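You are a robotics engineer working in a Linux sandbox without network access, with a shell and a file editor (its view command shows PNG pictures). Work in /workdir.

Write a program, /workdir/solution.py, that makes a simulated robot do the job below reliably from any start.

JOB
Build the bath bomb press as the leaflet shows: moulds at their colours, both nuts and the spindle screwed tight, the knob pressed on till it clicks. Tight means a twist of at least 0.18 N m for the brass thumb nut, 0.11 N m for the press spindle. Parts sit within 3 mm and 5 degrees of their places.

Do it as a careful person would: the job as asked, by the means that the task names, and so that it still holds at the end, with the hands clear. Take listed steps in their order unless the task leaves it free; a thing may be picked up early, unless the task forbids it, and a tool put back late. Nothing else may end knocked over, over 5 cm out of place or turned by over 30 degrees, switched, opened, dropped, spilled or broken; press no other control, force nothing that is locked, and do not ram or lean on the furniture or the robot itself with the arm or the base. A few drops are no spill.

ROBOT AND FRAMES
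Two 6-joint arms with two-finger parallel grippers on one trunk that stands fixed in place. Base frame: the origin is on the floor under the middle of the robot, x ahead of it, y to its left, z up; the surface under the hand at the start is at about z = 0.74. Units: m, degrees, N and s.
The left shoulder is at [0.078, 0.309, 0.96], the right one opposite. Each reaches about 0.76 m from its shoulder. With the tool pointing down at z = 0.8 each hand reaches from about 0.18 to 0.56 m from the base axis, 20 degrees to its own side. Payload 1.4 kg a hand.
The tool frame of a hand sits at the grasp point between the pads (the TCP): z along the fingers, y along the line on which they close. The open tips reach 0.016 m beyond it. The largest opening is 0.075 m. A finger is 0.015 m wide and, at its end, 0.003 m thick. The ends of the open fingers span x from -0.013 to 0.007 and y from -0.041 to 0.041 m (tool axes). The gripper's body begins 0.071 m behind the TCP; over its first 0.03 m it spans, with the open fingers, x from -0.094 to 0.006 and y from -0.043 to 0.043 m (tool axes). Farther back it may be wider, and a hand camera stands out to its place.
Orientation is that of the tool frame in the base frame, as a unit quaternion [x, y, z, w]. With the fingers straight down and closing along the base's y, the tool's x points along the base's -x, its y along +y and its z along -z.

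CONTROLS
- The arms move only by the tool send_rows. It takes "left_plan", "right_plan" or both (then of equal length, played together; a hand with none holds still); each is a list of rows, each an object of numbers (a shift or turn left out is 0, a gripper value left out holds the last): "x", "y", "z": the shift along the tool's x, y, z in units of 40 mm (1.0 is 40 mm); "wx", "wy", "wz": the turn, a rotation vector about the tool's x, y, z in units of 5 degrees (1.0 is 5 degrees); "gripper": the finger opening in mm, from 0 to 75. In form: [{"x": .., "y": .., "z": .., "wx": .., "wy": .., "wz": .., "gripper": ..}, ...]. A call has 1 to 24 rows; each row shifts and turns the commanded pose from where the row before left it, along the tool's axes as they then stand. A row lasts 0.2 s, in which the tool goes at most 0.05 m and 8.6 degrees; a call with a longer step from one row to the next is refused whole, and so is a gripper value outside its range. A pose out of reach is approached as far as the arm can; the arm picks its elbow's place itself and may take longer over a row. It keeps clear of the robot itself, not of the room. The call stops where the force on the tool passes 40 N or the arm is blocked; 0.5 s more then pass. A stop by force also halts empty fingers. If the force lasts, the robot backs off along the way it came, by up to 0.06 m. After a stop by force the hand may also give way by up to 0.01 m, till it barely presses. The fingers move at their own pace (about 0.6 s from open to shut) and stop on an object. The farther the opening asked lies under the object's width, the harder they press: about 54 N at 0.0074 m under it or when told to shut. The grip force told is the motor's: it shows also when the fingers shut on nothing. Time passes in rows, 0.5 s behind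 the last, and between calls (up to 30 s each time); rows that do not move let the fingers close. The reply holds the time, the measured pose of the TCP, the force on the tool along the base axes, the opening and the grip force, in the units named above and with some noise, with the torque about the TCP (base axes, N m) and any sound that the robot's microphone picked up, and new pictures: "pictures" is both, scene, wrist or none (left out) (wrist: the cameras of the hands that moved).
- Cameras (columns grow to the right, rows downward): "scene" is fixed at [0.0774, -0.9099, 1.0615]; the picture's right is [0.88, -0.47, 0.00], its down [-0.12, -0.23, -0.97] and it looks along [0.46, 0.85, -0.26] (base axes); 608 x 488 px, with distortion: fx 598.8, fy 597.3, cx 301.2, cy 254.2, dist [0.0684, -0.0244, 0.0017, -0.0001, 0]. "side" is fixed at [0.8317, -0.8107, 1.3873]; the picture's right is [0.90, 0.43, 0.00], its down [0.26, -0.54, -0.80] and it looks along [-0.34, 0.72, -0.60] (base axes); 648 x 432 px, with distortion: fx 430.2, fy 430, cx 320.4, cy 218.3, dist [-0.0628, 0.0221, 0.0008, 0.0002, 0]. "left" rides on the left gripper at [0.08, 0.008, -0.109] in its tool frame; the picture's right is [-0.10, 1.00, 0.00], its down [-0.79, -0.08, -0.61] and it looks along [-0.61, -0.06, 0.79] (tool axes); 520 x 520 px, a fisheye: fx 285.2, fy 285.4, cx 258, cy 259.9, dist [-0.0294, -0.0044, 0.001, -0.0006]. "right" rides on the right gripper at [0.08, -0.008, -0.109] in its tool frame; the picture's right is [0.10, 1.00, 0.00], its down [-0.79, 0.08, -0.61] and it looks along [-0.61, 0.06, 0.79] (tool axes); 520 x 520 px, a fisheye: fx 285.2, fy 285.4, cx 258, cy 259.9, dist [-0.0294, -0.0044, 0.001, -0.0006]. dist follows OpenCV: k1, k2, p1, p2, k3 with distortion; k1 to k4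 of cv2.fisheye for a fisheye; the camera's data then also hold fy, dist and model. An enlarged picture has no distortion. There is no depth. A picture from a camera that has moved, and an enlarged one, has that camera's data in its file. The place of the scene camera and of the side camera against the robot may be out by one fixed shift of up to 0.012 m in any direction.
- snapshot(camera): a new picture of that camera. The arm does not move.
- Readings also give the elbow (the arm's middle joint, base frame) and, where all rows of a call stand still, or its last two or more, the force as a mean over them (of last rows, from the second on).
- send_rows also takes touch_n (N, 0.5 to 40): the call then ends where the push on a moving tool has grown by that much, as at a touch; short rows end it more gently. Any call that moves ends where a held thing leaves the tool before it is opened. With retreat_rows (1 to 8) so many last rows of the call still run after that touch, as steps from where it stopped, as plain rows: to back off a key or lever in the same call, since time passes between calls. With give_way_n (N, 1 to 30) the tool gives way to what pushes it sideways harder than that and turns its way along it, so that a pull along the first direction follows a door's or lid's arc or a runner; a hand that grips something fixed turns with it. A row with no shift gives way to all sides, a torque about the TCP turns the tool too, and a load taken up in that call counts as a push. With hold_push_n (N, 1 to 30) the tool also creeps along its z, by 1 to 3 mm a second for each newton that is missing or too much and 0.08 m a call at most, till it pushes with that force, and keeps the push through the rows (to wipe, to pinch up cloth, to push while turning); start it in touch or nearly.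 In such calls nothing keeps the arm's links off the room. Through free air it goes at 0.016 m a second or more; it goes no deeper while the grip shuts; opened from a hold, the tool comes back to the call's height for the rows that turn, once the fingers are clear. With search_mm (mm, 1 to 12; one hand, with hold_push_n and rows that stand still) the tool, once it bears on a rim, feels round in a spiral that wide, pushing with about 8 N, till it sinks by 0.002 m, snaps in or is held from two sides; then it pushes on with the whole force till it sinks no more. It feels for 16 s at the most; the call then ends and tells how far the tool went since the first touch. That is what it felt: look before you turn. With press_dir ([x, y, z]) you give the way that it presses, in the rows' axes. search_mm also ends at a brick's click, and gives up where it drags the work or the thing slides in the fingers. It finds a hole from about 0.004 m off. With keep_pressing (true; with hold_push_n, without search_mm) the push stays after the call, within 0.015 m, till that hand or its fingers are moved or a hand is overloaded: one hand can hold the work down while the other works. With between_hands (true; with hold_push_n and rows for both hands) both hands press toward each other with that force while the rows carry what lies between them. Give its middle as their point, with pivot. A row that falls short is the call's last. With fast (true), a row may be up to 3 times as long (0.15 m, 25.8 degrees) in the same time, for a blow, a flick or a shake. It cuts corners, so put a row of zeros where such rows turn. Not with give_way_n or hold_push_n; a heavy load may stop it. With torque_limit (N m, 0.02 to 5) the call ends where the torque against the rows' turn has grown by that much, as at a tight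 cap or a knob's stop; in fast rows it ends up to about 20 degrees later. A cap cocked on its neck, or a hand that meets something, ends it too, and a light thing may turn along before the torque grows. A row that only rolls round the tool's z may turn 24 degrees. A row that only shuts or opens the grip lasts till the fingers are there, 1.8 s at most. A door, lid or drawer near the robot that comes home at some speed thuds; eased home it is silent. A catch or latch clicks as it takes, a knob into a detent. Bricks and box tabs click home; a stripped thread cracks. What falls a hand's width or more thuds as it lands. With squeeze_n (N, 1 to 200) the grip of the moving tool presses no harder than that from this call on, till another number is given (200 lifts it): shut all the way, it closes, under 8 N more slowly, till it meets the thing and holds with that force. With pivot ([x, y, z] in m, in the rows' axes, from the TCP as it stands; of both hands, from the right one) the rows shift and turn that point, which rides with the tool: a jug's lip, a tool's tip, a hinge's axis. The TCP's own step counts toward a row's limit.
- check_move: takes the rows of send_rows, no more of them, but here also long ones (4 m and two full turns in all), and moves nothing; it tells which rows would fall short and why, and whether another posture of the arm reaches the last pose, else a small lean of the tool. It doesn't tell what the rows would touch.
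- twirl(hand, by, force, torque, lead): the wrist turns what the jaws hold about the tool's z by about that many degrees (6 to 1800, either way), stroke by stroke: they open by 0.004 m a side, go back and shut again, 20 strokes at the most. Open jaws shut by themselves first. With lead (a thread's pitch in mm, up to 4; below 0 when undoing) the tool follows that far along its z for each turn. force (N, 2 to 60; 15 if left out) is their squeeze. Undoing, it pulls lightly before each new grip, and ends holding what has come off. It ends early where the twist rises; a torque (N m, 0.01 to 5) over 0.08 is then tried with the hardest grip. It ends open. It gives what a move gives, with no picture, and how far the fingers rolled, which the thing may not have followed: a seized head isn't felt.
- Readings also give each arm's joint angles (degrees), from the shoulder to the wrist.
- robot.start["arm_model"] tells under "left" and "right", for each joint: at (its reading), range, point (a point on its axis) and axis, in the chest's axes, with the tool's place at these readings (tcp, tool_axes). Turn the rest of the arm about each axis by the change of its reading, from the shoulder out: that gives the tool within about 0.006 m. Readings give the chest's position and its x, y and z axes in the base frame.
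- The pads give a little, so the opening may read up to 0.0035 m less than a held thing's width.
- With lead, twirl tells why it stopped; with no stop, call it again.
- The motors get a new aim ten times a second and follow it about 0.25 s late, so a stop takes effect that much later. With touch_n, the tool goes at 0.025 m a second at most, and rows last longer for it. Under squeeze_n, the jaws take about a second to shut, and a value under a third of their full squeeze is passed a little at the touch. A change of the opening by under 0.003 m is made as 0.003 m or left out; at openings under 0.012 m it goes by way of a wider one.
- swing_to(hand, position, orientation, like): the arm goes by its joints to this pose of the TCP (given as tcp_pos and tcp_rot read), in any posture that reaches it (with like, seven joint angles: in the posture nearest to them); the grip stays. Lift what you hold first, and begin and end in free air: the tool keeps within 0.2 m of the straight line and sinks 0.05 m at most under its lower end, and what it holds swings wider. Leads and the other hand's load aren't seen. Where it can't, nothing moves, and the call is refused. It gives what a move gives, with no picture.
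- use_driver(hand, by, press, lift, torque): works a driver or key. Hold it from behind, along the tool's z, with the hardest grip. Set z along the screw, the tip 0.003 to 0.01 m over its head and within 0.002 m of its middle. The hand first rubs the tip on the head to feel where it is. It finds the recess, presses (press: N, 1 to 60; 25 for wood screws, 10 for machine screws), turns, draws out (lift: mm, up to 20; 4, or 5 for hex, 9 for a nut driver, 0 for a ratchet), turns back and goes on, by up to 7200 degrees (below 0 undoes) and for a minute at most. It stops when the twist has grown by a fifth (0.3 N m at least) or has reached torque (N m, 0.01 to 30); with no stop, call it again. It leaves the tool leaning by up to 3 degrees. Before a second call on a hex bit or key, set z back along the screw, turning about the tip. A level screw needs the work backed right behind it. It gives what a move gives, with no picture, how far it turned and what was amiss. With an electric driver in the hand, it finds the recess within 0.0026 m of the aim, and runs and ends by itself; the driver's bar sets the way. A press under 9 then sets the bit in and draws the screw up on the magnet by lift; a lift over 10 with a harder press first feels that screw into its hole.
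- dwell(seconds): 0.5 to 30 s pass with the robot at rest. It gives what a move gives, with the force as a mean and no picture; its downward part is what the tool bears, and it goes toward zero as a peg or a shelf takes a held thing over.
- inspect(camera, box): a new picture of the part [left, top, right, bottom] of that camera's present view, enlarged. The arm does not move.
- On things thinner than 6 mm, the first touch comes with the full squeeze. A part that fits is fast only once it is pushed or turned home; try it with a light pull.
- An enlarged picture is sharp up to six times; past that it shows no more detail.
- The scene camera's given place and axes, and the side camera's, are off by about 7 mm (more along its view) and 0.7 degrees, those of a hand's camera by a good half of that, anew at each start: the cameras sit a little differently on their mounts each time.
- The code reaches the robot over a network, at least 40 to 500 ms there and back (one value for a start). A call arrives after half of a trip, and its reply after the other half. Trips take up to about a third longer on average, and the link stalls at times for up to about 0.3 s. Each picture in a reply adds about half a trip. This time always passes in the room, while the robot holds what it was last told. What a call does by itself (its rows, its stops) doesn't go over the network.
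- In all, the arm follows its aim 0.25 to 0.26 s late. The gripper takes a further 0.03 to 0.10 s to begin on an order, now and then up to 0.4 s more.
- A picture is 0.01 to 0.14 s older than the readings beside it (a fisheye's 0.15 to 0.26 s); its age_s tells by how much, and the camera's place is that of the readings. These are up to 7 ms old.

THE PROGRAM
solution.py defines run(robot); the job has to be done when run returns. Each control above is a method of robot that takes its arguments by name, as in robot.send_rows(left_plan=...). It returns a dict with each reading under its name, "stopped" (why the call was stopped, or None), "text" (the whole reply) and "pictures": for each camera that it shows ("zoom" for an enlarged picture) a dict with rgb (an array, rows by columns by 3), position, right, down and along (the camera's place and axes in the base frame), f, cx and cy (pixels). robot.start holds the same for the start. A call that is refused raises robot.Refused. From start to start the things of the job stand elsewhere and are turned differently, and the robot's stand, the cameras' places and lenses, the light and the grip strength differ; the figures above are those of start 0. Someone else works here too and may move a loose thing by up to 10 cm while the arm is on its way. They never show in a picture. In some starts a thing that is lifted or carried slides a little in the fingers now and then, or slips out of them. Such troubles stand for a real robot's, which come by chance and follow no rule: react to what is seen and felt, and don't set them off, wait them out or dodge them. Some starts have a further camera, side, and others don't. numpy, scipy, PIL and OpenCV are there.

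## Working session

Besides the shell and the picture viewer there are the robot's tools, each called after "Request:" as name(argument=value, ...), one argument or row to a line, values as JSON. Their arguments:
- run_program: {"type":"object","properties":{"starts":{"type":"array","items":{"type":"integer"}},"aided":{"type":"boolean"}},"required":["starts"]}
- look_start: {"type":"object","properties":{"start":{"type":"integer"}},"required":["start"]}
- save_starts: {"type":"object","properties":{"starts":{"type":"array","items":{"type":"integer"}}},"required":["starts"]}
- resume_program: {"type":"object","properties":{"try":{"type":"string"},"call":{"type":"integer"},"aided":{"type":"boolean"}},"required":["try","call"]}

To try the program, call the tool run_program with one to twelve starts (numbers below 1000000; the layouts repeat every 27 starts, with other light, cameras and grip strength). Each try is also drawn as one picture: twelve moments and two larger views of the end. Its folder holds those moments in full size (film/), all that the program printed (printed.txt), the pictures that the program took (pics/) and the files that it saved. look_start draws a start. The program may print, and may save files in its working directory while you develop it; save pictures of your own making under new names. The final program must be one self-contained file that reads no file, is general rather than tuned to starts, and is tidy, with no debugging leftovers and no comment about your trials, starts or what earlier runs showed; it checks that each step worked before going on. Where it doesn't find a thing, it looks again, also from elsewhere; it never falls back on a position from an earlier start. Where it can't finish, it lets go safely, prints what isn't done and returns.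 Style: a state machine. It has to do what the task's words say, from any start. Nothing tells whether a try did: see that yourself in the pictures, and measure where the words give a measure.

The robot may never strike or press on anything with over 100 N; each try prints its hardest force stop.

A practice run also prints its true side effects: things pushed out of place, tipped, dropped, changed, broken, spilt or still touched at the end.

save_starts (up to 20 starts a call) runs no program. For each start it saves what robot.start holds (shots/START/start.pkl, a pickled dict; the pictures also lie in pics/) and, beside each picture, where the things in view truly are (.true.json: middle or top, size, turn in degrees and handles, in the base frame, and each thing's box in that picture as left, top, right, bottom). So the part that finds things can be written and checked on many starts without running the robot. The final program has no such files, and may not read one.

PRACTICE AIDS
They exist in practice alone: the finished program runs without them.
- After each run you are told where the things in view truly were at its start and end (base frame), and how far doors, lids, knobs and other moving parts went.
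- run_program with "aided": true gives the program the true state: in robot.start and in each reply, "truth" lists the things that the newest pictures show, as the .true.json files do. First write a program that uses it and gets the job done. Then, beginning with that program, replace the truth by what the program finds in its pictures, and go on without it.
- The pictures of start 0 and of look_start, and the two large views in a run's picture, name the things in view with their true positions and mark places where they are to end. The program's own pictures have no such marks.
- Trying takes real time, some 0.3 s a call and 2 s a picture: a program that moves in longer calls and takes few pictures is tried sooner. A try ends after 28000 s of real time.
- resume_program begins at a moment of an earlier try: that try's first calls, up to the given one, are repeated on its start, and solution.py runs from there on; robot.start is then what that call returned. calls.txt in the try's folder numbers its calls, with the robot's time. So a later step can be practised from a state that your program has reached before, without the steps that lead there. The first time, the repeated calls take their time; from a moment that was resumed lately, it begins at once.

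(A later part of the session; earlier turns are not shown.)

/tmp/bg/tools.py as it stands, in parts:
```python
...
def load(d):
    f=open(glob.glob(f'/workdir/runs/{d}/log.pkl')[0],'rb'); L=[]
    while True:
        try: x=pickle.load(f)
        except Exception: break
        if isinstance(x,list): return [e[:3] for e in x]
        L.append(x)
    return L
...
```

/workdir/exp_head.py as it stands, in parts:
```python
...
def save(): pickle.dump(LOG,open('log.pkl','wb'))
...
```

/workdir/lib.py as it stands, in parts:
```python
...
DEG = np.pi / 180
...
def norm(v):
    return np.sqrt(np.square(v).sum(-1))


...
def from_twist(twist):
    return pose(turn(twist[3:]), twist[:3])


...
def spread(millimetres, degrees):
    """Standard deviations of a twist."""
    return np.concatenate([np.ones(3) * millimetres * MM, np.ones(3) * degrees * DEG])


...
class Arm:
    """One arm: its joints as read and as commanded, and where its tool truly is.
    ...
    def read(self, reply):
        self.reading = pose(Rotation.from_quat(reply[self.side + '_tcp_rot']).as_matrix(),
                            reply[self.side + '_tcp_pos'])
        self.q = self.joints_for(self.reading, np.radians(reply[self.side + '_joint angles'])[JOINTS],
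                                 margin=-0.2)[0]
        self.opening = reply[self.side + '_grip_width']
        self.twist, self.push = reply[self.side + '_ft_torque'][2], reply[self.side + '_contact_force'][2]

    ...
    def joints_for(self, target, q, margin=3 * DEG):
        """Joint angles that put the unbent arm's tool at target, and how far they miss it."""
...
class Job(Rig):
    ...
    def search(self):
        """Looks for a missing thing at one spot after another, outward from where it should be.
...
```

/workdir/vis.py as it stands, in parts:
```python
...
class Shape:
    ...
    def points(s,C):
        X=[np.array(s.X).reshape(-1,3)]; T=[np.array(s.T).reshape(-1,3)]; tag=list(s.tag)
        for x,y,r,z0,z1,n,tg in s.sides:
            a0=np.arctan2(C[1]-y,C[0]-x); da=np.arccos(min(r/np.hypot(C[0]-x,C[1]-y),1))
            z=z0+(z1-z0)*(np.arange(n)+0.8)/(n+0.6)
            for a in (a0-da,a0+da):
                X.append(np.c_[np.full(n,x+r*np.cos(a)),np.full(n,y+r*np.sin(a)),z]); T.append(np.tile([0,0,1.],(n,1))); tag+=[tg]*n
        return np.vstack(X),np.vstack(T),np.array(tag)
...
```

```bash
cd /workdir && cat src/p4_world.py
```

```text
# ---------------------------------------------------------------- what is known

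ARM_DOUBT = np.concatenate([np.array([0.7, 0.7, 0.7, 3.5, 3.5, 3.5, 0, 0.03, 0.1, 0.3, 1.0, 0]) * DEG,
                            np.array([0.05, 0.05, 0.07, 0.12, 0.12, 0.12]) * DEG, spread(30, 0.6)])
DRIFT = slice(12, 18)
SIGHT = 0.38


class Body:
    """A thing or a camera: its pose on its parent, which is an arm, another body or the room."""

    def __init__(self, name, shape, parent, local):
        self.name, self.shape, self.parent, self.local = name, shape, parent, local
        self.fit, self.confirmed = None, False

    def seen(self):
        return self.fit is not None and self.fit.merit() > self.shape.sure

    def pose(self):
        return self.parent.pose() @ self.local if self.parent else self.local

    def jacobian(self, size):
        result = self.parent.jacobian(size) if self.parent else np.zeros((6, size))
        result[:, self.block] += adjoint(self.pose())
        return result

    def nudge(self, step):
        self.local = self.local @ from_twist(step)

    def deck(self, tiles):
        """The tiles that lie over this body, at the height of its deck."""
        tiles = tiles * (1, 1, 0) + (self.pose()[2, 3] + self.shape.deck * MM) * Z
        return tiles[self.shape.gap(carry(inverse(self.pose()), tiles)) < 30 * MM]

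    def scatter(self, doubt):
        return scatter(self.local, doubt, np.array([0, 0, 8 * MM]) if isinstance(self.parent, Arm) else None)


def scatter(place, doubt, pivot=None):
    """The covariance of a pose that is in doubt along its parent's axes and about a pivot."""
    root = adjoint(inverse(place) @ shift(place[:3, 3] if pivot is None else pivot)) * doubt
    return root @ root.T


@dataclass
class Fit:
    """A thing's pose before a camera, how firmly the picture fixes it, and the share of edges found."""
    placed: np.ndarray
    firmness: np.ndarray
    pull: np.ndarray
    share: float
    colour: float
    pixels: np.ndarray
    surprise: float

    def merit(self, colourless=0.8):
        """How well the picture bears the pose out; a fit with no colour to it keeps that share."""
        return self.share * min(1, colourless + self.colour) - 0.005 * self.surprise


class World:
    """The filter over both arms, their cameras and all things."""

    def __init__(self, start):
        self.members, self.things, self.refuted, self.cov = [], [], [], np.zeros((0, 0))
        self.arms = [Arm(start, side) for side in ('left', 'right')]
        for arm in self.arms:
            picture = start['pictures'][arm.side]
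            axes = Rotation.from_matrix(np.transpose([picture[key] for key in ('right', 'down', 'along')])).as_matrix()
            self.enrol(arm, ARM_DOUBT)
            arm.camera = self.enrol(Body('camera', None, arm, inverse(arm.reading) @ pose(axes, picture['position'])),
                                    spread((3, 3, 5), 0.3))
            arm.hand = self.enrol(Body('hand', hand_shape(arm.opening), arm, pose()), np.zeros(6))
            middle = pose(aimed(0), arm.points[0] + MID_REACH)
            arm.q = arm.joints_for(middle, arm.q)[0]
            self.learn(arm.hand, None, middle, np.diag(spread(2.5, 90) ** -2))
            arm.read(start)

    def enrol(self, member, doubt):
        member.block = slice(len(self.cov), len(self.cov) + len(doubt))
        self.cov = np.pad(self.cov, (0, len(doubt)))
        self.members.append(member)
        self.doubt(member, doubt)
        return member

    def doubt(self, member, more):
        self.cov[member.block, member.block] += np.diag(np.square(more))

    def add(self, name, place, cov):
        body = self.enrol(Body(name, SHAPES[name], None, place), np.zeros(6))
        self.cov[body.block, body.block] = cov
        self.things.append(body)
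        return body

    def forget(self, body):
        self.things.remove(body)
        self.members.remove(body)
        kept = np.concatenate([np.arange(len(self.cov))[member.block] for member in self.members])
        self.cov, start = self.cov[np.ix_(kept, kept)], 0
        for member in self.members:
            member.block = slice(start, start + member.block.stop - member.block.start)
            start = member.block.stop

    def loosen(self, body, doubt):
        self.cov[body.block, body.block] += body.scatter(doubt)

    def reframe(self, body, symmetry):
        """Describes a body in another frame in which it looks the same."""
        slope, body.local = adjoint(inverse(symmetry)), body.local @ symmetry
        self.cov[body.block] = slope @ self.cov[body.block]
        self.cov[:, body.block] = self.cov[:, body.block] @ slope.T

    def hand_over(self, body, parent):
        """Gives a body another parent and keeps all that is known of its pose."""
        body.local, slope = self.relation(body, parent)
        body.parent = parent
        self.cov[body.block] = slope @ self.cov
        self.cov[:, body.block] = self.cov @ slope.T

    def relation(self, body, frame):
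        """A body's pose in a frame, and how it changes with the filter's state."""
        place, slope = body.pose(), body.jacobian(len(self.cov))
        if frame is None:
            return place, adjoint(inverse(place)) @ slope
        return inverse(frame.pose()) @ place, adjoint(inverse(place)) @ (slope - frame.jacobian(len(self.cov)))

    def learn(self, body, frame, measured, firmness, pull=np.zeros(6)):
        """The iterated Kalman update for a measured pose of body in frame."""
        total = np.zeros(len(self.cov))
        for _ in range(5):
            placed, slope = self.relation(body, frame)
            link = self.cov @ slope.T
            gain = link @ np.linalg.inv(np.eye(6) + firmness @ slope @ link)
            step = gain @ (firmness @ (slope @ total - to_twist(inverse(measured) @ placed)) + pull) - total
            total += step
            for member in self.members:
                member.nudge(step[member.block])
            if abs(step).max() < 2e-3:
                break
        self.cov -= gain @ firmness @ link.T
        self.cov = (self.cov + self.cov.T) / 2

    def drift(self, arm):
        """Lets the part of an arm's error that depends on its posture fade as the arm moves."""
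        kept = np.exp(-norm(arm.q - arm.seen_from) / (30 * DEG) - 0.02)
        block = np.arange(len(self.cov))[arm.block][DRIFT]
        arm.errors[DRIFT] *= kept
        arm.seen_from = arm.q
        self.cov[block] *= kept
        self.cov[:, block] *= kept
        self.cov[block, block] += (1 - kept ** 2) * ARM_DOUBT[DRIFT] ** 2

    def absorb(self, view, arm, watched):
        """Fits the fingers and every thing in view to a picture; each thing keeps its fit.

        watched tells by how much some things may have shifted since they were last seen.
        """
        self.drift(arm)
        for each in self.arms:
            each.hand.shape = hand_shape(each.opening, each is not arm)
        view.arm, view.q = arm, arm.q
        view.screens = [(inverse(arm.camera.pose()) @ each.hand.pose(), each.hand.shape) for each in self.arms]
        if not arm.held:
            self.match(view, arm.hand)
            view.screens[self.arms.index(arm)] = inverse(arm.camera.local), arm.hand.shape
        eye = arm.camera.pose()[:3, 3]
        for thing in sorted(self.things, key=lambda t: (norm(t.pose()[:3, 3] - eye) + 0.1) / len(t.shape.edges) ** 0.5):
            self.match(view, thing, watched.get(thing))

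    def match(self, view, body, slack=None):
        camera, bare = view.arm.camera, body is view.arm.hand
        placed, slope = self.relation(body, camera)
        body.fit = None
        if norm(placed[:3, 3]) > SIGHT + body.shape.radius:
            return
        cov = slope @ self.cov @ slope.T
        screens = [] if bare else view.screens + self.screens(camera.pose(), body)
        body.fit = fit_shape(view, body.shape, placed, cov, screens, bare)
        for times, surer in ((1, 0), (3, 0.12)) if slack is not None else ():
            more = body.scatter(times * slack) + body.shape.slide
            other = fit_shape(view, body.shape, placed, cov + more, screens)
            if other and other.merit() > max(body.shape.sure + surer, body.fit.merit() + 0.08 if body.fit else 0):
                note('  shifted', body.name, to_twist(inverse(placed) @ other.placed) / spread(1, 1), body.fit and round(body.fit.merit(), 2), round(other.merit(), 2))  # dev
                self.cov[body.block, body.block] += more
                body.fit = other
            if body.fit is None or body.seen():
                break
        if body.seen():
            self.learn(body, camera, body.fit.placed, body.fit.firmness, body.fit.pull)
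            body.confirmed |= body.fit.merit() > body.shape.sure + 0.15 and norm(placed[:3, 3]) < 0.2

    def screens(self, camera, but=None):
        return [(inverse(camera) @ thing.pose(), thing.shape) for thing in self.things if thing is not but]

    def locate(self, body, view):
        """Tries rough guesses round a strayed body's last place; takes it back among the things if one fits."""
        last, doubt, best = body.local, spread((20, 40, 0.1), (0.05, 0.05, 5)), (0.55, None)
        guesses = grid((0, -0.08, 0.08), (0, -0.11, 0.11), np.array([0, -15, 15, -30, 30]) * DEG)
        for x, y, yaw in sorted(guesses, key=lambda guess: norm(guess * (1, 1, 0.25))):
            for flip in (0, np.pi):
                body.local = shift((x, y, 0)) @ last @ yawed(yaw + flip)
                placed, slope = self.relation(body, view.arm.camera)
                fit = fit_shape(view, body.shape, placed, slope @ self.cov @ slope.T + body.scatter(doubt),
                                view.screens + self.screens(view.arm.camera.pose()))
                if fit and len(fit.pixels) > 100 and fit.merit(0.2) > best[0]:
                    best = fit.merit(0.2), body.local
            if best[1] is not None:
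                body.local = best[1]
                self.loosen(body, doubt)
                self.things.append(body)
                return self.match(view, body)
        body.local = last

    def find(self, names, views, guesses=(), upset=False):
        """Searches the pictures for things, first at the guesses, and adds those found.

        With upset it also looks for things that are knocked over or lie on other things.
        """
        wanted, claims = list(names), []

        def accept(merit, name, place, cov, guessed):
            if name in wanted and (guessed or not self.taken(SHAPES[name], place)):
                note('  found', name, round(merit, 2), place[:3, 3] / MM, place[:3, 2])  # dev
                self.add(name, place, cov)
                wanted.remove(name)

        for name in dict.fromkeys(names):
            for view in views:
                view.eye = view.arm.pose(view.q) @ view.arm.camera.local
                self.explain(view)
                view.clutter *= upset
            leads = self.leads(name, names.count(name), views, upset) if upset or not guesses else ()
            for index, place in enumerate(itertools.chain(guesses, leads)):
                guessed = index < len(guesses)
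                if guessed or not self.taken(SHAPES[name], place):
                    merit, place, cov = self.claim(name, place, views, upset)
                    claims.append((merit, name, place, cov, guessed))
                    if merit > max(SHAPES[name].sure + 0.2, 0.78 * upset):
                        accept(*claims.pop())
                if name not in wanted:
                    break
        for claim in sorted(claims, key=FIRST, reverse=True):
            shape = SHAPES[claim[1]]
            if claim[0] > (min(shape.sure + 0.1, 0.67) if upset else shape.sure + (0.02 if shape.mass else -0.08)):
                accept(*claim)
        note('  unsure', *['%s %.2f %s' % (c[1], c[0], (c[2][:3, 3] / MM).round()) for c in sorted(claims, key=FIRST, reverse=True) if c[1] in wanted][:3])  # dev

    def leads(self, name, count, views, upset):
        """Places worth a closer fit."""
        shape, tiles = SHAPES[name], grid(np.arange(0.22, 0.77, 0.06), np.arange(-0.75, 0.52, 0.06), [TABLE])
        if upset:
            tiles = np.vstack([tiles, *(thing.deck(tiles) for thing in self.things if thing.shape.deck is not None)])
        rests, leads = resting_poses(name, upset), []
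        for view in views:
            near = norm(tiles - view.eye[:3, 3]) < 0.49 if view.focus is None else norm((tiles - view.focus)[:, :2]) < 0.16
            leads += self.sweep(view, shape, rests, tiles[near], count + (12 if upset else 2))
        yield from distinct(leads, 20)

    def sweep(self, view, shape, rests, tiles, count):
        """The likeliest places of a shape on some tiles by one picture, with their rates."""
        leads, screens = [], view.screens + self.screens(view.eye)
        steps = grid(*[np.arange(-28, 29, 4) * MM] * 2, [0])
        tint, camera = view.chart(2)[8 + shape.colours[0]], inverse(view.eye)
        for tile, rest in itertools.product(tiles, rests):
            placed = camera @ shift(tile) @ rest
            moves = np.hstack([steps @ rest[:3, :3], 0 * steps])
            pixels = view.project(carry(placed, shape.spots[::5] + moves[::2, None, :3]))
            if (view.sample(tint, pixels)[..., 0] * view.inside(pixels)).mean(1).max() < 0.25:
                continue
            edges, spots, colours = visible(view, shape, placed, screens)
            if len(edges) >= 0.22 * len(shape.edges) and len(spots) >= 4:
                rates = view.rate(placed, moves, edges[::1 + len(edges) // 90], spots, colours, 2, view.free)
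                leads += [(rates[i], shift(tile + steps[i]) @ rest) for i in peaks(steps, rates, 10 * MM, 2, 0.8)]
        vacant = (lead for lead in sorted(leads, key=lambda lead: -lead[0]) if not self.taken(shape, lead[1]))
        leads = list(itertools.islice(vacant, 12 * count))
        return [(max(rate for rate, other in leads if other is place), place) for place in distinct(leads, count)]

    def explain(self, view):
        """Gives a picture two maps: free is blank along the known things' edges, clutter marks strong edges off those things."""
        view.free, view.clutter = np.ones(view.rgb.shape[:2], 'uint8'), (view.chart(1)[:8].max(0) > 0.6).astype('uint8')
        for thing in self.things:
            placed = inverse(view.eye) @ thing.pose()
            edges = visible(view, thing.shape, placed, view.screens + self.screens(view.eye, thing))[0][:, None]
            ends = view.project(carry(placed, edges[..., :3] + edges[..., 3:] * [[-5 * MM], [5 * MM]]))
            cv2.polylines(view.free, list(ends.round().astype('int32')), False, 0, 4)
            if len(edges):
                cv2.fillConvexPoly(view.clutter, view.hull(ends.reshape(-1, 2)), 0)

    def claim(self, name, guess, views, upset):
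        """The merit, pose and covariance of a thing near a guess; a part may also lean on something."""
        shape = SHAPES[name]
        merit, place, cov = self.evidence(shape, guess, spread(3, (0.5, 0.5, 5 * (upset or not shape.round))), views)
        if shape.mass and 0.3 < merit < 0.78:
            leaning = self.evidence(shape, guess, spread((4, 4, 5), 8 if shape.round else 4), views)
            if leaning[0] > merit + 0.04 and carry(leaning[1], shape.cloud)[:, 2].min() > TABLE - 5 * MM:
                merit, place, cov = leaning
        strikes = sum(other == name and alike(place, old) for other, old in self.refuted)
        return merit - 0.08 * strikes, place, cov

    def evidence(self, shape, guess, doubt, views):
        """How well all pictures bear out a shape near a guess with edges of its own, and its pose and covariance by them."""
        prior = np.linalg.inv(scatter(guess, doubt + 1e-4, carry(guess, shape.middle)) + shape.slide)
        place, cov, unsure = guess, np.linalg.inv(prior), spread(1.5, 0.5) ** 2
        for _ in range(2):
            fits = [(view, fit_shape(view, shape, inverse(view.eye) @ place, cov, view.screens + self.screens(view.eye)))
                    for view in views]
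            fits = [(view, fit) for view, fit in fits if fit]
            weights = np.array([len(fit.pixels) / norm(fit.placed[:3, 3]) ** 3 for _, fit in fits])
            merit = weights @ [fit.merit(0.3) for _, fit in fits] / (weights.sum() + 1e-9)
            clutter = weights @ [view.clutter_round(fit.pixels) for view, fit in fits] / (weights.sum() + 1e-9)
            shown = min(1, sum(view.sample(view.free, fit.pixels).sum() for view, fit in fits) / 110) ** 0.5
            if merit * shown < 0.3:
                break
            firmness, pull = prior.copy(), prior @ to_twist(inverse(place) @ guess)
            for view, fit in fits:
                soften = np.linalg.inv(np.eye(6) + fit.firmness * unsure) * (fit.merit(0.3) > 0.8 * merit)
                firmness += soften @ fit.firmness
                pull += soften @ (fit.firmness @ to_twist(inverse(place) @ view.eye @ fit.placed) + fit.pull)
            place, cov = place @ from_twist(np.linalg.solve(firmness, pull)), np.linalg.inv(firmness) + np.diag(unsure)
        return merit * shown - clutter, place, cov

    def taken(self, shape, place):
        """Whether a part at this place would stand well inside another one."""
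        core = carry(place, (shape.cloud + shape.middle) / 2)
        return shape.mass and any(other.shape.gap(carry(inverse(other.pose()), core)).min() < -2 * MM
                                  for other in self.things
                                  if norm(carry(other.pose(), other.shape.middle) - core[0]) < shape.radius + other.shape.radius)


def alike(place, other):
    return norm(place[:3, 3] - other[:3, 3]) < 8 * MM and place[:3, 2] @ other[:3, 2] > 0.95


def distinct(leads, count):
    """The places of the best leads that differ."""
    if not leads:
        return []
    rates = np.array([rate for rate, _ in leads])
    places = np.array([np.append(place[:3, 3], 15 * MM * place[:3, 2]) for _, place in leads])
    return [leads[i][1] for i in peaks(places, rates, 6 * MM, count, 0.4)]


def visible(view, shape, placed, screens, bare=False):
    """The edge points, spots and spots' colours of a shape that the camera should see."""
    eye = inverse(placed)[:3, 3]
    edges = shape.outline(eye)
    points = np.vstack([edges[:, :3], shape.spots])
    ahead = carry(placed, points)
    shown = view.inside(view.project(ahead)) & (ahead[:, 2] > 0.02)
    if shown.any() and not bare:
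        shown &= ~shape.hides(points, eye, -0.2 * MM)
        sight = carry(placed, shape.middle)
        for where, other in screens:
            middle = carry(where, other.middle)
            along = np.clip(middle @ sight / (sight @ sight), 0, 1)
            if norm(middle - along * sight) < other.radius + along * shape.radius + 5 * MM:
                local = inverse(where)
                shown[shown] = ~other.hides(carry(local, ahead[shown]), local[:3, 3], 0.8 * MM)
    return edges[shown[:len(edges)]], shape.spots[shown[len(edges):]], shape.colours[shown[len(edges):]]


def fit_shape(view, shape, placed, cov, screens, bare=False):
    """The best fit of a shape near a pose that is known to cov; None if too little of it shows."""
    cov = cov + np.diag(spread(0.1, 0.02) ** 2)
    seen = visible(view, shape, placed, screens, bare)
    if len(seen[0]) < 20:
        return None
    fits = []
    for move in likely_moves(view, placed, cov, *seen):
        start = placed @ from_twist(move)
        if norm(move[:3]) > 3 * MM:
            seen = visible(view, shape, start, screens, bare)
        if len(seen[0]) >= 20:
            fits.append(refine(view, start, placed, cov, *seen))
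    return max(fits, key=Fit.merit, default=None)


def likely_moves(view, placed, cov, edges, spots, colours):
    """A beam search, coarse to fine, along the ways in which the outline is most in doubt."""
    edges = edges[::1 + len(edges) // 130]
    root = np.linalg.cholesky(cov)
    _, pixels, ways = np.linalg.svd(view.trace(placed, edges)[2] @ root / np.sqrt(len(edges)), full_matrices=False)
    if pixels[0] < 0.8:
        return np.zeros((1, 6))
    step = 1.0
    while np.prod(2 * (3 * pixels // step) + 1) > 8000:
        step *= 2
    beam, reach = np.zeros((1, 6)), 3 * pixels // step
    while step >= 1:
        tries = (beam[:, None] + grid(*(np.arange(-n, n + 1) for n in reach)) * step / (pixels + 1e-9)).reshape(-1, 6)
        rates = view.rate(placed, tries @ ways @ root.T, edges, spots, colours, max(step / 2, 1)) * np.exp(-0.01 * norm(tries) ** 2)
        beam = tries[peaks(tries * pixels, rates, max(1.5 * step, 2.5), 8 if step > 1 else 3, 0.85)]
        step /= 2
        reach = 1 * (2 * pixels > step)
    return beam @ ways @ root.T


def peaks(places, rates, apart, count, floor):
    """Indices of the highest rates that lie apart and reach a share of the best."""
    chosen, free = [], rates >= floor * rates.max()
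    while free.any() and len(chosen) < count:
        chosen.append(np.where(free, rates, -1).argmax())
        free &= norm(places - places[chosen[-1]]) > apart
    return chosen


def refine(view, placed, expected, cov, edges, spots, colours):
    """Draws an outline onto the picture's edges."""
    prior = np.linalg.inv(cov)
    for reach in (3, 2, 1.5):
        pixels, normals, slope = view.trace(placed, edges)
        offsets, strength = view.nearest_edges(pixels, normals, reach)
        trust = np.minimum(strength / 0.5, 1) * (strength > 0.12) / (0.7 ** 2 + (0.4 * MM * norm(slope[:, :3])) ** 2)
        strayed, step = to_twist(inverse(expected) @ placed), np.zeros(6)
        for _ in range(4):
            weighted = slope.T * trust / (1 + ((offsets - slope @ step) / (0.35 * reach)) ** 2)
            step = np.linalg.solve(prior + weighted @ slope, weighted @ offsets - prior @ strayed)
        placed, offsets = placed @ from_twist(step), offsets - slope @ step
    soften = np.linalg.inv(np.eye(6) + weighted @ slope * spread(0.12, 0.05) ** 2)
    shades = np.round(view.project(carry(placed, spots))).astype(int).clip(0, view.size - 1)
    return Fit(placed, soften @ weighted @ slope, soften @ weighted @ offsets,
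               share=np.mean((strength > 0.15) * np.exp(-(offsets / 1.1) ** 4)),
               colour=coloured(view.chart(1)[8 + colours, shades[:, 1], shades[:, 0]], colours),
               pixels=pixels, surprise=(strayed + step) @ prior @ (strayed + step))
```

View /workdir/v/a.png

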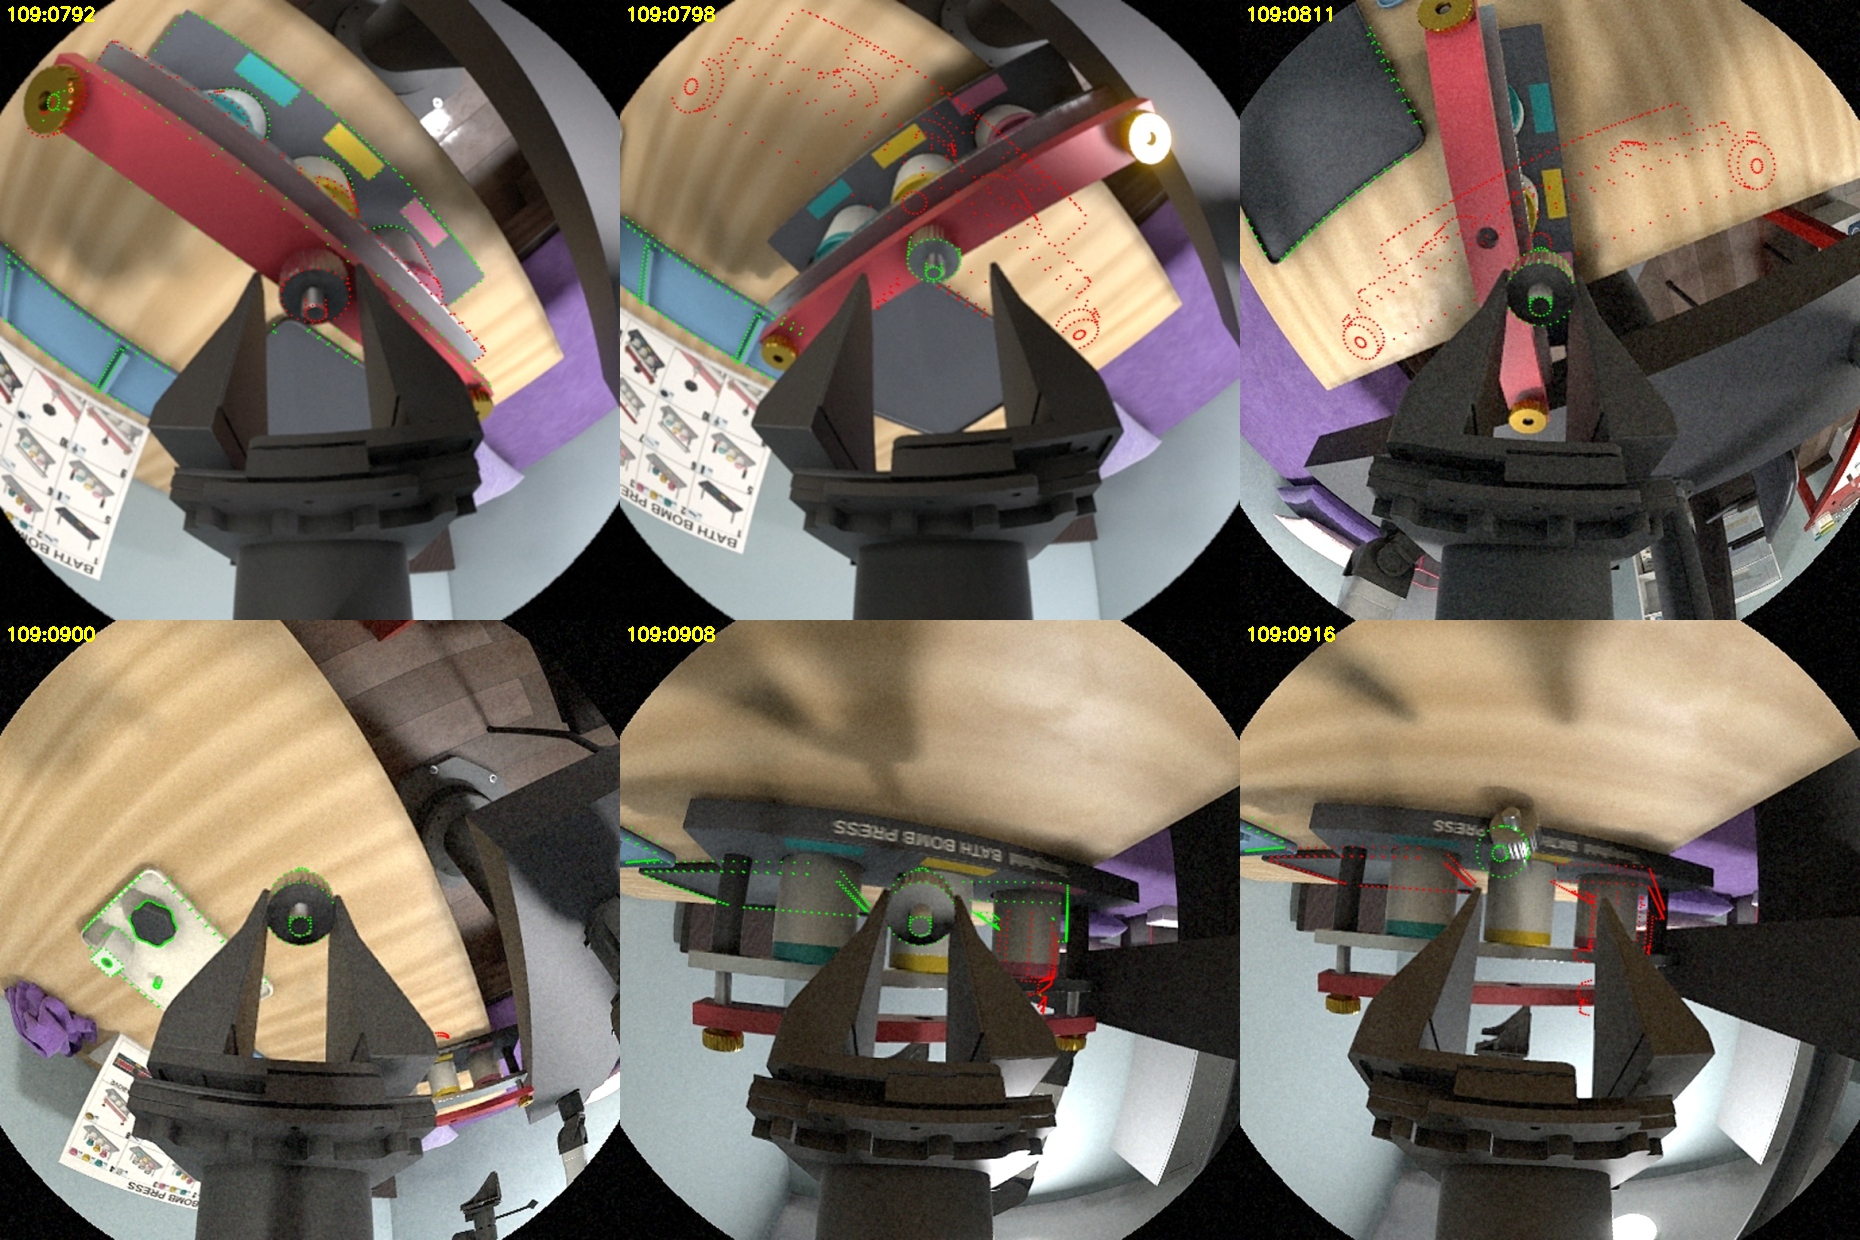

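```bash
cd /workdir && ./py - <<'E'
import glob,re
for f in sorted(glob.glob('runs/02[2-9]*/notes.txt')):
    T=open(f).read().split('\n'); cur=None
    for i,l in enumerate(T):
        m=re.search(r'== lower (nut|spindle) (\w+)',l)
        if m:
            out=[];st=0;hs=[];seat=None;rg=False;end='';tw=[];sits=''
            for k in T[i+1:]:
                if 'seated' in k: seat=k.split('seated')[1]
                if '== regrip' in k: rg=True
                if 'turned' in k: st+=1; hs.append(k.split()[-1])
                if ' twist' in k: tw.append(k.split()[4])
                if 'TROUBLE' in k: end+='T'
                if 'sits' in k: sits=k.split('sits')[1]
                if '== tick_off' in k or '== lower' in k or '== plan' in k: break
            try: hs=[round(float(h),1) for h in hs]
            except: pass
            print(f[5:-10],m[1],m[2][0],'RG' if rg else '  ',re.sub(' +',' ',seat or '')[:20],st,hs[:3],hs[-1:],len(tw),tw[-2:],re.sub(' +',' ',sits),end)
E
```

```text
022_start51 nut l     [-0.79 1.05 6.57 0. 11 [6.6, 6.6, 6.3] [0.4] 8 ['0.31', '0.37']  [-0.13 1.3 0.18] 2.3 
022_start51 nut r     [-0.75 1.02 6.45 0. 11 [6.4, 6.3, 5.5] [-0.4] 14 ['0.4', '0.38']  [-0.94 1.05 -0.58] 1.9 
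022_start51 spindle r     [ 0.79 -0.62 8. -0. 11 [8.0, 6.6, 5.6] [-1.8] 21 ['0.19', '0.35']  [ 0.62 -0.36 -1.44] 0.4 
023_start55 nut r     [ 1. -0.41 7.37 -0. 11 [7.4, 7.0, 6.0] [-0.0] 11 ['0.3', '0.35']  [ 1.11 -0.15 -0.65] 2.3 
023_start55 nut l     [ 0.43 0.14 7.12 -0 11 [7.1, 6.0, 5.6] [-0.8] 11 ['0.33', '0.36']  [ 0.58 -0.55 -0.62] 2.3 
028_start100 nut r     [-0.59 -0.58 6.75 - 11 [6.8, 6.4, 5.5] [-0.4] 11 ['0.32', '0.33']  [-0.6 0.53 -2.37] 1.3 
028_start100 nut l     [ 0.6 -0.73 6.8 -0. 11 [6.8, 6.1, 5.6] [0.1] 14 ['0.32', '0.37']  [ 0.46 -1.17 0.04] 2.3 
028_start82 nut r     [ 0.68 -0.99 7.13 - 11 [7.1, 6.6, 6.0] [-0.0] 13 ['0.34', '0.33']  [ 0.84 -0.51 -0.2 ] 2.6 
028_start82 nut l     [ 0.4 0.08 6.27 -0. 10 [6.3, 6.2, 5.6] [0.5] 11 ['0.29', '0.38']  [ 0.15 -0.74 -0.19] 2.2 
028_start83 nut r     [ 0.26 -0.53 6.61 - 10 [6.6, 6.5, 5.8] [0.5] 13 ['0.38', '0.32']  [ 1.08 -0.47 -1.51] 2.5 
028_start83 nut l     [ 0.12 0.37 6.28 -0 11 [6.3, 5.6, 5.1] [0.2] 12 ['0.32', '0.37']  [ 0.13 -0.53 -0.03] 2.0 
028_start83 spindle r RG  [ 1.18 1.09 9.55 0. 11 [7.4, 6.7, 5.6] [-2.5] 9 ['0.23', '0.33']  [-0.57 0.32 -3.5 ] 1.4 
028_start95 nut r     [ 0.8 -0.26 6.78 -0 11 [6.8, 7.3, 6.3] [0.6] 14 ['0.32', '0.4']  [ 1.29 -0.42 0.27] 2.6 
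028_start95 nut l     [ 0.56 0.43 6.29 0. 11 [6.3, 5.9, 5.7] [-0.0] 10 ['0.31', '0.36']  [ 0.22 -0.24 0.13] 2.7 
028_start95 spindle r RG  [-0.39 0.27 10.55 0 11 [7.3, 6.6, 6.1] [-2.3] 4 ['0.21', '0.34']  [ 1.09 0.06 -3.33] 2.2 
029_start109 nut r     [-0.46 -1.19 7.16 - 10 [7.2, 6.5, 5.9] [1.1] 13 ['0.34', '0.33']  [-0.52 -0.65 0.45] 2.3 
029_start109 nut l     [-0.11 -0.83 7.39 - 11 [7.4, 6.7, 6.1] [0.2] 33 ['0.31', '0.3']  [-0.12 -1.14 0.23] 2.3 
029_start109 spindle r RG  [ 0.91 1.15 10.99 0 33 [-0.9, -1.3, -2.3] [-4.1] 0 []  [12.64 23.92 -2.68] 4.1 TTT
029_start117 nut r     [ 0.27 -0.38 7.11 - 11 [7.1, 6.9, 6.1] [-0.2] 14 ['0.34', '0.42']  [ 1.01 -0.86 -0.19] 2.4 
029_start117 nut l     [ 1.11 -1.57 7.47 - 11 [7.5, 6.0, 5.3] [-0.4] 12 ['0.34', '0.34']  [ 0.19 -1.32 -0.3 ] 2.5 
029_start117 spindle r     [-0.03 -0.74 10.79  12 [10.8, 8.0, 6.6] [-2.2] 10 ['0.21', '0.38']  [ 1.4 -0.05 -3.87] 2.4 
029_start127 nut r     [-0.18 -0.66 7.02 - 11 [7.0, 6.7, 5.7] [-0.2] 11 ['0.33', '0.33']  [-0.04 -0.48 -0.34] 2.2 
029_start127 nut l     [ 0.05 -0.15 6.61 0 11 [6.6, 6.2, 5.5] [0.0] 19 ['0.3', '0.34']  [ 0.34 -0.61 -0.05] 2.2 
029_start127 spindle r RG  [-0.67 -0.02 10.46  11 [7.8, 6.9, 5.9] [-2.3] 18 ['0.24', '0.29']  [-0.82 -0.21 -2.55] 1.6 
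029_start132 nut l     [-0.09 3.03 5.38 0. 11 [5.4, 5.1, 4.6] [-1.6] 11 ['0.28', '0.4']  [-0.76 1.54 -2.29] 3.5 
029_start132 nut r     [ 0.14 0.57 6.54 0. 10 [6.5, 6.3, 5.7] [0.4] 13 ['0.3', '0.37']  [ 0.39 0.83 -2. ] 1.2 
029_start132 spindle r     [ 1.23 0.36 10.97 - 12 [11.0, 7.3, 6.2] [-2.3] 14 ['0.25', '0.41']  [-2.35 0.33 -4.14] 2.7 
```

```bash
cd /workdir && awk '$1>=296 && $1<=385' runs/029_start117/notes.txt | cut -c1-140 | grep -v "route" | head -90; awk '$1>=612 && $1<=628' runs/029_start127/notes.txt | cut -c1-140
```

```text
 296  644     align [ 0.26 -0.9  -0.76  0.17 -0.17  0.35]
 297  644     look r base:0.69 tube:0.90
 297  644     align [ 0.43 -0.99 -0.88  0.14 -0.16  0.32]
 298  646     align [-0.25  0.36  1.61 -0.14 -0.03 -0.16]
 300  648     look r base:0.70 tube:0.91
 300  648   entered [-0.4  -0.9  -6.54 -0.04 -0.2  -0.06]
 300  648 == lower tube right
 302  653     look r base:0.78 tube:0.77
 302  653   seated [ 0.15  0.01  1.17  0.55 -0.18 -0.03]
 302  653 == release tube right
 305  657     look r base:0.79 tube:0.84
 305  657   sits [0.21 0.35 1.63] 0.6
 305  657 == tick_off tube right
 305  657   ticked [   0.12 -136.67    0.08]
 305  657 == choose tube right
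 305  657   sits [ 273.36 -509.01   -2.53] 78.6
 305  657 == plan tube right
 305  657   plan right False -0.68 0.9 [ 0.87  0.   -0.5 ] [ 626.74 -346.03  767.41] [-0.9  -0.39 -0.19]
 305  657 == grasp tube right
 308  672     look r cream:0.76 tube:0.88
 308  672   at grasp [  0.17   6.65 -50.58   3.48   0.14  -1.91]
 310  675     look r tube:0.87
 310  675   at grasp [ -1.32   2.41 -26.99   2.55   0.08  -1.47]
 312  678     look r tube:0.91
 312  678   at grasp [ -0.39  -1.12 -28.35   0.04  -0.03   0.07]
 314  682 TROUBLE the right hand is held up
 314  682 == recover tube right
 317  685   shifted tube [ -2.45  -9.27 -17.77  -0.79  -0.17   3.4 ] 0.21 0.83
 317  685     look r nut:0.28 tube:0.83
 317  685 == choose tube right
 317  685   sits [ 293.33 -509.31   -3.15] 78.3
 317  685 == plan tube right
 317  685   plan right False -0.32 0.6 [ 0.87  0.   -0.5 ] [ 647.07 -347.32  767.23] [-0.91 -0.37 -0.2 ]
 317  685 == grasp tube right
 319  694   shifted cream tray [20.13 -0.56 -0.36  0.17 -0.54 -0.57] 0.32 0.68
 319  694     look r nut:0.22 cream:0.68 tube:0.87
 319  694   at grasp [ -1.98   0.87 -51.39   1.61  -0.11  -0.81]
 321  697   shifted tube [-0.45  1.59 -1.06 -0.02  0.03  1.  ] 0.56 0.92
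 321  697     look r nut:0.29 tube:0.92
 321  697   at grasp [  0.15  -1.42 -28.92  -0.82  -0.25   0.51]
 323  702 TROUBLE the right hand is held up
 323  702 == recover tube right
 326  705   shifted tube [ 1.82 -5.01 -9.86  0.48 -0.21 -3.23] 0.2 0.51
 326  705     look r tube:0.51
 326  705 == choose tube right
 326  705   sits [ 304.81 -508.95   -0.3 ] 78.1
 326  705 == plan tube right
 326  705   plan right False 0.41 0.6 [ 0.87  0.   -0.5 ] [ 658.33 -346.58  770.29] [-0.9  -0.38 -0.2 ]
 326  705 == grasp tube right
 328  714   shifted cream tray [20.02  4.95 -0.18  0.02  0.24 -0.35] 0.21 0.73
 328  714   shifted tube [-2.58 -1.08 -6.44 -0.66 -0.31  2.41] 0.47 0.78
 328  714     look r nut:0.13 cream:0.73 tube:0.78
 328  714   at grasp [  3.93  -3.26 -55.67  -2.78  -0.52   0.51]
 328  714   replan 1.01 -0.23
 328  714 == plan tube right
 328  714   plan right False -0.7 0.55 [ 0.82  0.   -0.57] [ 664.94 -344.53  769.04] [-0.91 -0.37 -0.21]
 328  714 == grasp tube right
 330  729     look r nut:0.16 cream:0.65 tube:0.83
 330  729   at grasp [  2.35  -0.93 -54.35   1.24   0.57  -1.23]
 332  732     look r tube:0.83
 332  732   at grasp [ -1.22   1.13 -28.15  -0.11  -0.22   0.14]
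 334  737 TROUBLE the right hand is held up
 334  737 == recover tube right
 337  740   shifted tube [-1.07  0.04 -0.96  0.83  0.72 -2.24] 0.83 0.93
 337  740     look r tube:0.93
 337  740 == choose tube right
 337  740   sits [ 315.36 -505.24   -3.28] 78.5
 337  740 == plan tube right
 337  740   plan right False -0.42 0.8 [ 0.98  0.   -0.17] [ 668.87 -342.58  766.83] [-0.9  -0.39 -0.2 ]
 337  740 == grasp tube right
 339  750   shifted cream tray [ 1.24 -0.95 -0.44 -0.12  0.42 -0.31] 0.69 0.78
 339  750     look r nut:0.10 cream:0.78 tube:0.78
 339  750   at grasp [ -3.17  -1.6  -55.55  -0.66  -0.8    0.11]
 341  753     look r tube:0.86
 341  753   at grasp [  1.08  -1.14 -23.69   0.28  -0.01   0.02]
 343  758 TROUBLE the right hand is held up
 343  758 == recover tube right
 346  761     look r tube:0.76
 346  761 == choose tube right
 346  761   sits [ 316.19 -505.22   -3.76] 78.1
 346  761 == plan tube right
 346  761   plan right False -0.92 1.15 [ 1.    0.   -0.09] [ 669.6  -342.46  766.67] [-0.9  -0.39 -0.2 ]
 346  761 == grasp tube right
 348  769   shifted cream tray [ 2.09  1.99  0.03 -0.2  -0.07 -0.11] 0.73 0.82
 348  769   shifted tube [-0.3  -0.26 -2.21  0.24 -0.05 -0.15] 0.58 0.76
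 348  769     look r nut:0.15 cream:0.82 tube:0.76
 348  769   at grasp [ -1.34  -1.48 -51.8    0.69  -0.05   0.09]
 350  772     look r tube:0.78
 350  772   at grasp [ -2.93  -0.02 -30.77   0.2   -0.56  -0.15]
 352  775     look r tube:0.92
 613 1149   shifted spindle [-0.09 -2.2   2.36 -2.04  0.04  1.58] 0.69 0.81
 613 1149     look r spind:0.81
 613 1149   at grasp [ -0.99   1.12 -25.84   0.24   0.05   2.52]
 615 1151     look r spind:0.61
 615 1151   at grasp [-4.33  0.23 -0.35 -1.13 -0.18  1.53]
 617 1153     look r spind:0.58
 617 1153   at grasp [ 2.83  0.43  0.16 -0.05  0.08 -0.09]
 619 1154   shifted spindle [-0.17  1.29 -2.67  0.79  0.09 -0.19] 0.59 0.71
 619 1154     look r spind:0.71
 619 1154   at grasp [ 4.92  0.01 -2.28 -0.5   0.54 -0.65]
 621 1156   shifted spindle [ 4.31  0.69  3.92  1.74  1.78 -0.09] 0.2 0.83
 621 1156     look r spind:0.83
 621 1156   at grasp [-6.6  -0.42  2.32 -1.5   2.19 -1.63]
 623 1160 TROUBLE the right hand is held up
 623 1160 == recover spindle right
 626 1162     look r spind:0.65
 626 1162 == choose spindle right
 626 1162   sits [ 470.27 -539.04  -82.76] 90.2
 626 1162   sits [ 470.27 -539.04  -82.76] 90.2
 626 1162 == plan spindle right
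 626 1162   plan right True -0.48 0.35 [ 0.57  0.   -0.82] [ 760.99 -542.39  750.23] [-0.94  0.34 -0.  ]
 626 1162 == grasp spindle right
 626 1162   route right 0.86 0.0
 628 1169   shifted cream tray [-5.45 -0.05 -0.2  -0.01  0.11  0.07] 0.11 0.73
 628 1169     look r cream:0.73 spind:0.80
 628 1169   at grasp [ -0.03  -2.25 -51.18  -0.05  -0.35  -0.17]
```

```bash
cd /workdir && cat > t64.py <<'E'
import sys,glob,pickle; from tools import *
from lib import *
D=[]
for run in sorted(glob.glob('runs/02[89]_*')):
    f=open(run+'/log.pkl','rb'); L=[]
    try:
        while 1:
            n,k,r=pickle.load(f); 
            if L: r.pop('pictures',None)
            L.append((n,k,r))
    except EOFError: pass
    arms={s:Arm(L[0][2],s) for s in('left','right')}; cmd={s:arms[s].reading.copy() for s in arms}; aim={s:arms[s].q.copy() for s in arms}
    for i,(n,k,r) in enumerate(L[1:],1):
        for s,a in arms.items():
            if s+'_plan' not in k: continue
            q0,a0,c0=a.q.copy(),aim[s].copy(),cmd[s].copy(); mv=0
            for row in k[s+'_plan']:
                t=np.array([row.get(x,0) for x in('x','y','z','wx','wy','wz')])*spread(40,5); cmd[s]=cmd[s]@from_twist(t); mv+=abs(t).max()>0
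            a.read(r)
            if r['stopped'] or any('out of reach' in x for x in r): cmd[s]=a.reading.copy(); aim[s]=a.q.copy(); continue
            aim[s]=a.joints_for(cmd[s],a.q,margin=-0.2)[0]
            if mv and not k.get('fast'): D.append((int(run.split('start')[1]),i,mv,len(k[s+'_plan'])-mv,norm((a.reading[:3,3]-a.points[0])[:2]),a.opening,*((a0-q0)/DEG),*((aim[s]-a0)/DEG),*((a.q-q0)/DEG),*((aim[s]-a.q)/DEG)))
np.save('v/fr.npy',np.array(D)); print(len(D))
E
./py t64.py; ./py - <<'E'
import numpy as np
np.set_printoptions(precision=2,suppress=True,linewidth=200)
D=np.load('v/fr.npy'); lag0,da,dq,lag1=D[:,6:12],D[:,12:18],D[:,18:24],D[:,24:30]
for j in 0,1,2,3:
  print('joint',j)
  for rlo,rhi in (0,.4),(.4,.52),(.52,1):
    for mv in (1,1),(2,2),(3,3),(4,5),(6,9),(10,30):
        m=(D[:,2]>=mv[0])&(D[:,2]<=mv[1])&(D[:,4]>rlo)&(D[:,4]<=rhi)&(abs(dq[:,j])>0.1)&(abs(lag1[:,j])<2)
        if m.sum()>5:
            s=np.sign(dq[m,j]); l=lag1[m,j]; p=s>0
            if p.sum()>1 and (~p).sum()>1: print('  reach',rlo,'rows',mv,m.sum(),'friction %.2f'%((np.median(l[p])-np.median(l[~p]))/2),'bias %.2f'%((np.median(l[p])+np.median(l[~p]))/2),'sd %.2f'%np.sqrt((l[p].var()+l[~p].var())/2),'size %.2f'%np.median(abs(dq[m,j])))
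E
```

```text
2943
joint 0
  reach 0 rows (1, 1) 140 friction 0.07 bias -0.02 sd 0.20 size 0.21
  reach 0 rows (2, 2) 119 friction 0.18 bias -0.03 sd 0.22 size 0.15
  reach 0 rows (3, 3) 120 friction 0.06 bias -0.02 sd 0.24 size 0.28
  reach 0 rows (4, 5) 267 friction 0.03 bias -0.02 sd 0.26 size 0.22
  reach 0 rows (6, 9) 111 friction 0.01 bias 0.08 sd 0.26 size 8.48
  reach 0 rows (10, 30) 276 friction 0.06 bias -0.02 sd 0.24 size 31.93
  reach 0.4 rows (1, 1) 88 friction 0.09 bias -0.07 sd 0.18 size 0.21
  reach 0.4 rows (2, 2) 24 friction 0.09 bias 0.01 sd 0.12 size 0.31
  reach 0.4 rows (3, 3) 67 friction 0.02 bias -0.01 sd 0.20 size 0.23
  reach 0.4 rows (4, 5) 251 friction 0.11 bias -0.02 sd 0.16 size 0.29
  reach 0.4 rows (6, 9) 47 friction 0.06 bias -0.01 sd 0.12 size 1.80
  reach 0.4 rows (10, 30) 325 friction 0.09 bias -0.00 sd 0.16 size 21.02
  reach 0.52 rows (1, 1) 27 friction 0.05 bias -0.01 sd 0.09 size 0.25
  reach 0.52 rows (2, 2) 8 friction 0.10 bias 0.06 sd 0.08 size 0.19
  reach 0.52 rows (3, 3) 15 friction 0.03 bias 0.02 sd 0.10 size 0.17
  reach 0.52 rows (4, 5) 123 friction 0.10 bias 0.00 sd 0.13 size 0.36
  reach 0.52 rows (6, 9) 30 friction 0.11 bias -0.01 sd 0.16 size 5.15
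  reach 0.52 rows (10, 30) 73 friction 0.06 bias 0.07 sd 0.15 size 27.52
joint 1
  reach 0 rows (1, 1) 140 friction 0.17 bias -0.13 sd 0.47 size 0.29
  reach 0 rows (2, 2) 183 friction 0.34 bias -0.11 sd 0.34 size 0.19
  reach 0 rows (3, 3) 155 friction 0.18 bias -0.11 sd 0.70 size 1.03
  reach 0 rows (4, 5) 383 friction 0.32 bias -0.03 sd 0.41 size 1.89
  reach 0 rows (6, 9) 111 friction 0.04 bias -0.08 sd 0.59 size 6.33
  reach 0 rows (10, 30) 274 friction 0.23 bias 0.02 sd 0.64 size 20.71
  reach 0.4 rows (1, 1) 96 friction 0.28 bias -0.13 sd 0.41 size 0.28
  reach 0.4 rows (2, 2) 27 friction 0.28 bias 0.06 sd 0.62 size 0.48
  reach 0.4 rows (3, 3) 131 friction 0.34 bias -0.24 sd 0.51 size 1.00
  reach 0.4 rows (4, 5) 366 friction 0.36 bias -0.05 sd 0.54 size 1.83
  reach 0.4 rows (6, 9) 52 friction 0.20 bias 0.09 sd 0.52 size 3.47
  reach 0.4 rows (10, 30) 324 friction 0.16 bias 0.02 sd 0.52 size 11.63
  reach 0.52 rows (1, 1) 34 friction 0.38 bias -0.01 sd 0.53 size 0.65
  reach 0.52 rows (2, 2) 14 friction 0.56 bias 0.03 sd 0.47 size 0.27
  reach 0.52 rows (3, 3) 39 friction 0.41 bias -0.10 sd 0.48 size 0.62
  reach 0.52 rows (4, 5) 153 friction 0.82 bias -0.33 sd 0.69 size 4.66
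  reach 0.52 rows (6, 9) 31 friction 0.04 bias 0.06 sd 0.83 size 4.17
  reach 0.52 rows (10, 30) 70 friction 0.02 bias 0.34 sd 0.78 size 24.95
joint 2
  reach 0 rows (1, 1) 168 friction 0.16 bias -0.32 sd 0.49 size 0.54
  reach 0 rows (2, 2) 198 friction 0.36 bias 0.06 sd 0.45 size 0.22
  reach 0 rows (3, 3) 156 friction 0.22 bias -0.17 sd 0.52 size 1.14
  reach 0 rows (4, 5) 383 friction 0.16 bias -0.12 sd 0.43 size 1.84
  reach 0 rows (6, 9) 110 friction 0.04 bias -0.35 sd 0.54 size 3.26
  reach 0 rows (10, 30) 279 friction 0.12 bias -0.15 sd 0.54 size 27.56
  reach 0.4 rows (1, 1) 125 friction 0.23 bias -0.01 sd 0.49 size 0.75
  reach 0.4 rows (2, 2) 31 friction -0.15 bias -0.35 sd 0.69 size 1.10
  reach 0.4 rows (3, 3) 131 friction 0.08 bias -0.16 sd 0.69 size 1.29
  reach 0.4 rows (4, 5) 362 friction 0.21 bias -0.16 sd 0.64 size 2.13
  reach 0.4 rows (6, 9) 49 friction 0.07 bias -0.11 sd 0.52 size 5.40
  reach 0.4 rows (10, 30) 309 friction 0.08 bias 0.01 sd 0.59 size 14.99
  reach 0.52 rows (1, 1) 39 friction 0.14 bias -0.13 sd 0.70 size 1.37
  reach 0.52 rows (2, 2) 14 friction -0.19 bias 0.06 sd 0.68 size 1.30
  reach 0.52 rows (3, 3) 41 friction 0.13 bias -0.27 sd 0.82 size 2.23
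  reach 0.52 rows (4, 5) 138 friction 0.14 bias -0.12 sd 0.76 size 3.85
  reach 0.52 rows (6, 9) 24 friction 0.05 bias -0.21 sd 0.80 size 5.32
  reach 0.52 rows (10, 30) 64 friction 0.41 bias 0.19 sd 0.67 size 39.96
joint 3
  reach 0 rows (1, 1) 163 friction 0.06 bias 0.22 sd 0.49 size 0.46
  reach 0 rows (2, 2) 147 friction -0.06 bias -0.00 sd 0.40 size 0.18
  reach 0 rows (3, 3) 155 friction 0.19 bias 0.18 sd 0.52 size 2.14
  reach 0 rows (4, 5) 382 friction 0.19 bias 0.04 sd 0.47 size 4.28
  reach 0 rows (6, 9) 111 friction 0.06 bias 0.26 sd 0.54 size 5.33
  reach 0 rows (10, 30) 277 friction 0.02 bias 0.12 sd 0.56 size 12.15
  reach 0.4 rows (1, 1) 127 friction 0.14 bias -0.06 sd 0.48 size 0.56
  reach 0.4 rows (2, 2) 31 friction -0.05 bias 0.19 sd 0.58 size 1.15
  reach 0.4 rows (3, 3) 137 friction 0.13 bias 0.03 sd 0.61 size 2.62
  reach 0.4 rows (4, 5) 372 friction 0.22 bias 0.09 sd 0.51 size 4.11
  reach 0.4 rows (6, 9) 52 friction -0.11 bias -0.07 sd 0.46 size 8.15
  reach 0.4 rows (10, 30) 326 friction 0.08 bias -0.05 sd 0.54 size 10.82
  reach 0.52 rows (1, 1) 43 friction 0.01 bias 0.04 sd 0.63 size 0.97
  reach 0.52 rows (2, 2) 13 friction -0.01 bias -0.22 sd 0.56 size 0.76
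  reach 0.52 rows (3, 3) 43 friction -0.09 bias 0.06 sd 0.53 size 3.35
  reach 0.52 rows (4, 5) 151 friction -0.07 bias -0.05 sd 0.76 size 1.79
  reach 0.52 rows (6, 9) 32 friction 0.11 bias -0.04 sd 0.79 size 12.09
  reach 0.52 rows (10, 30) 70 friction 0.06 bias -0.03 sd 0.66 size 19.61
```

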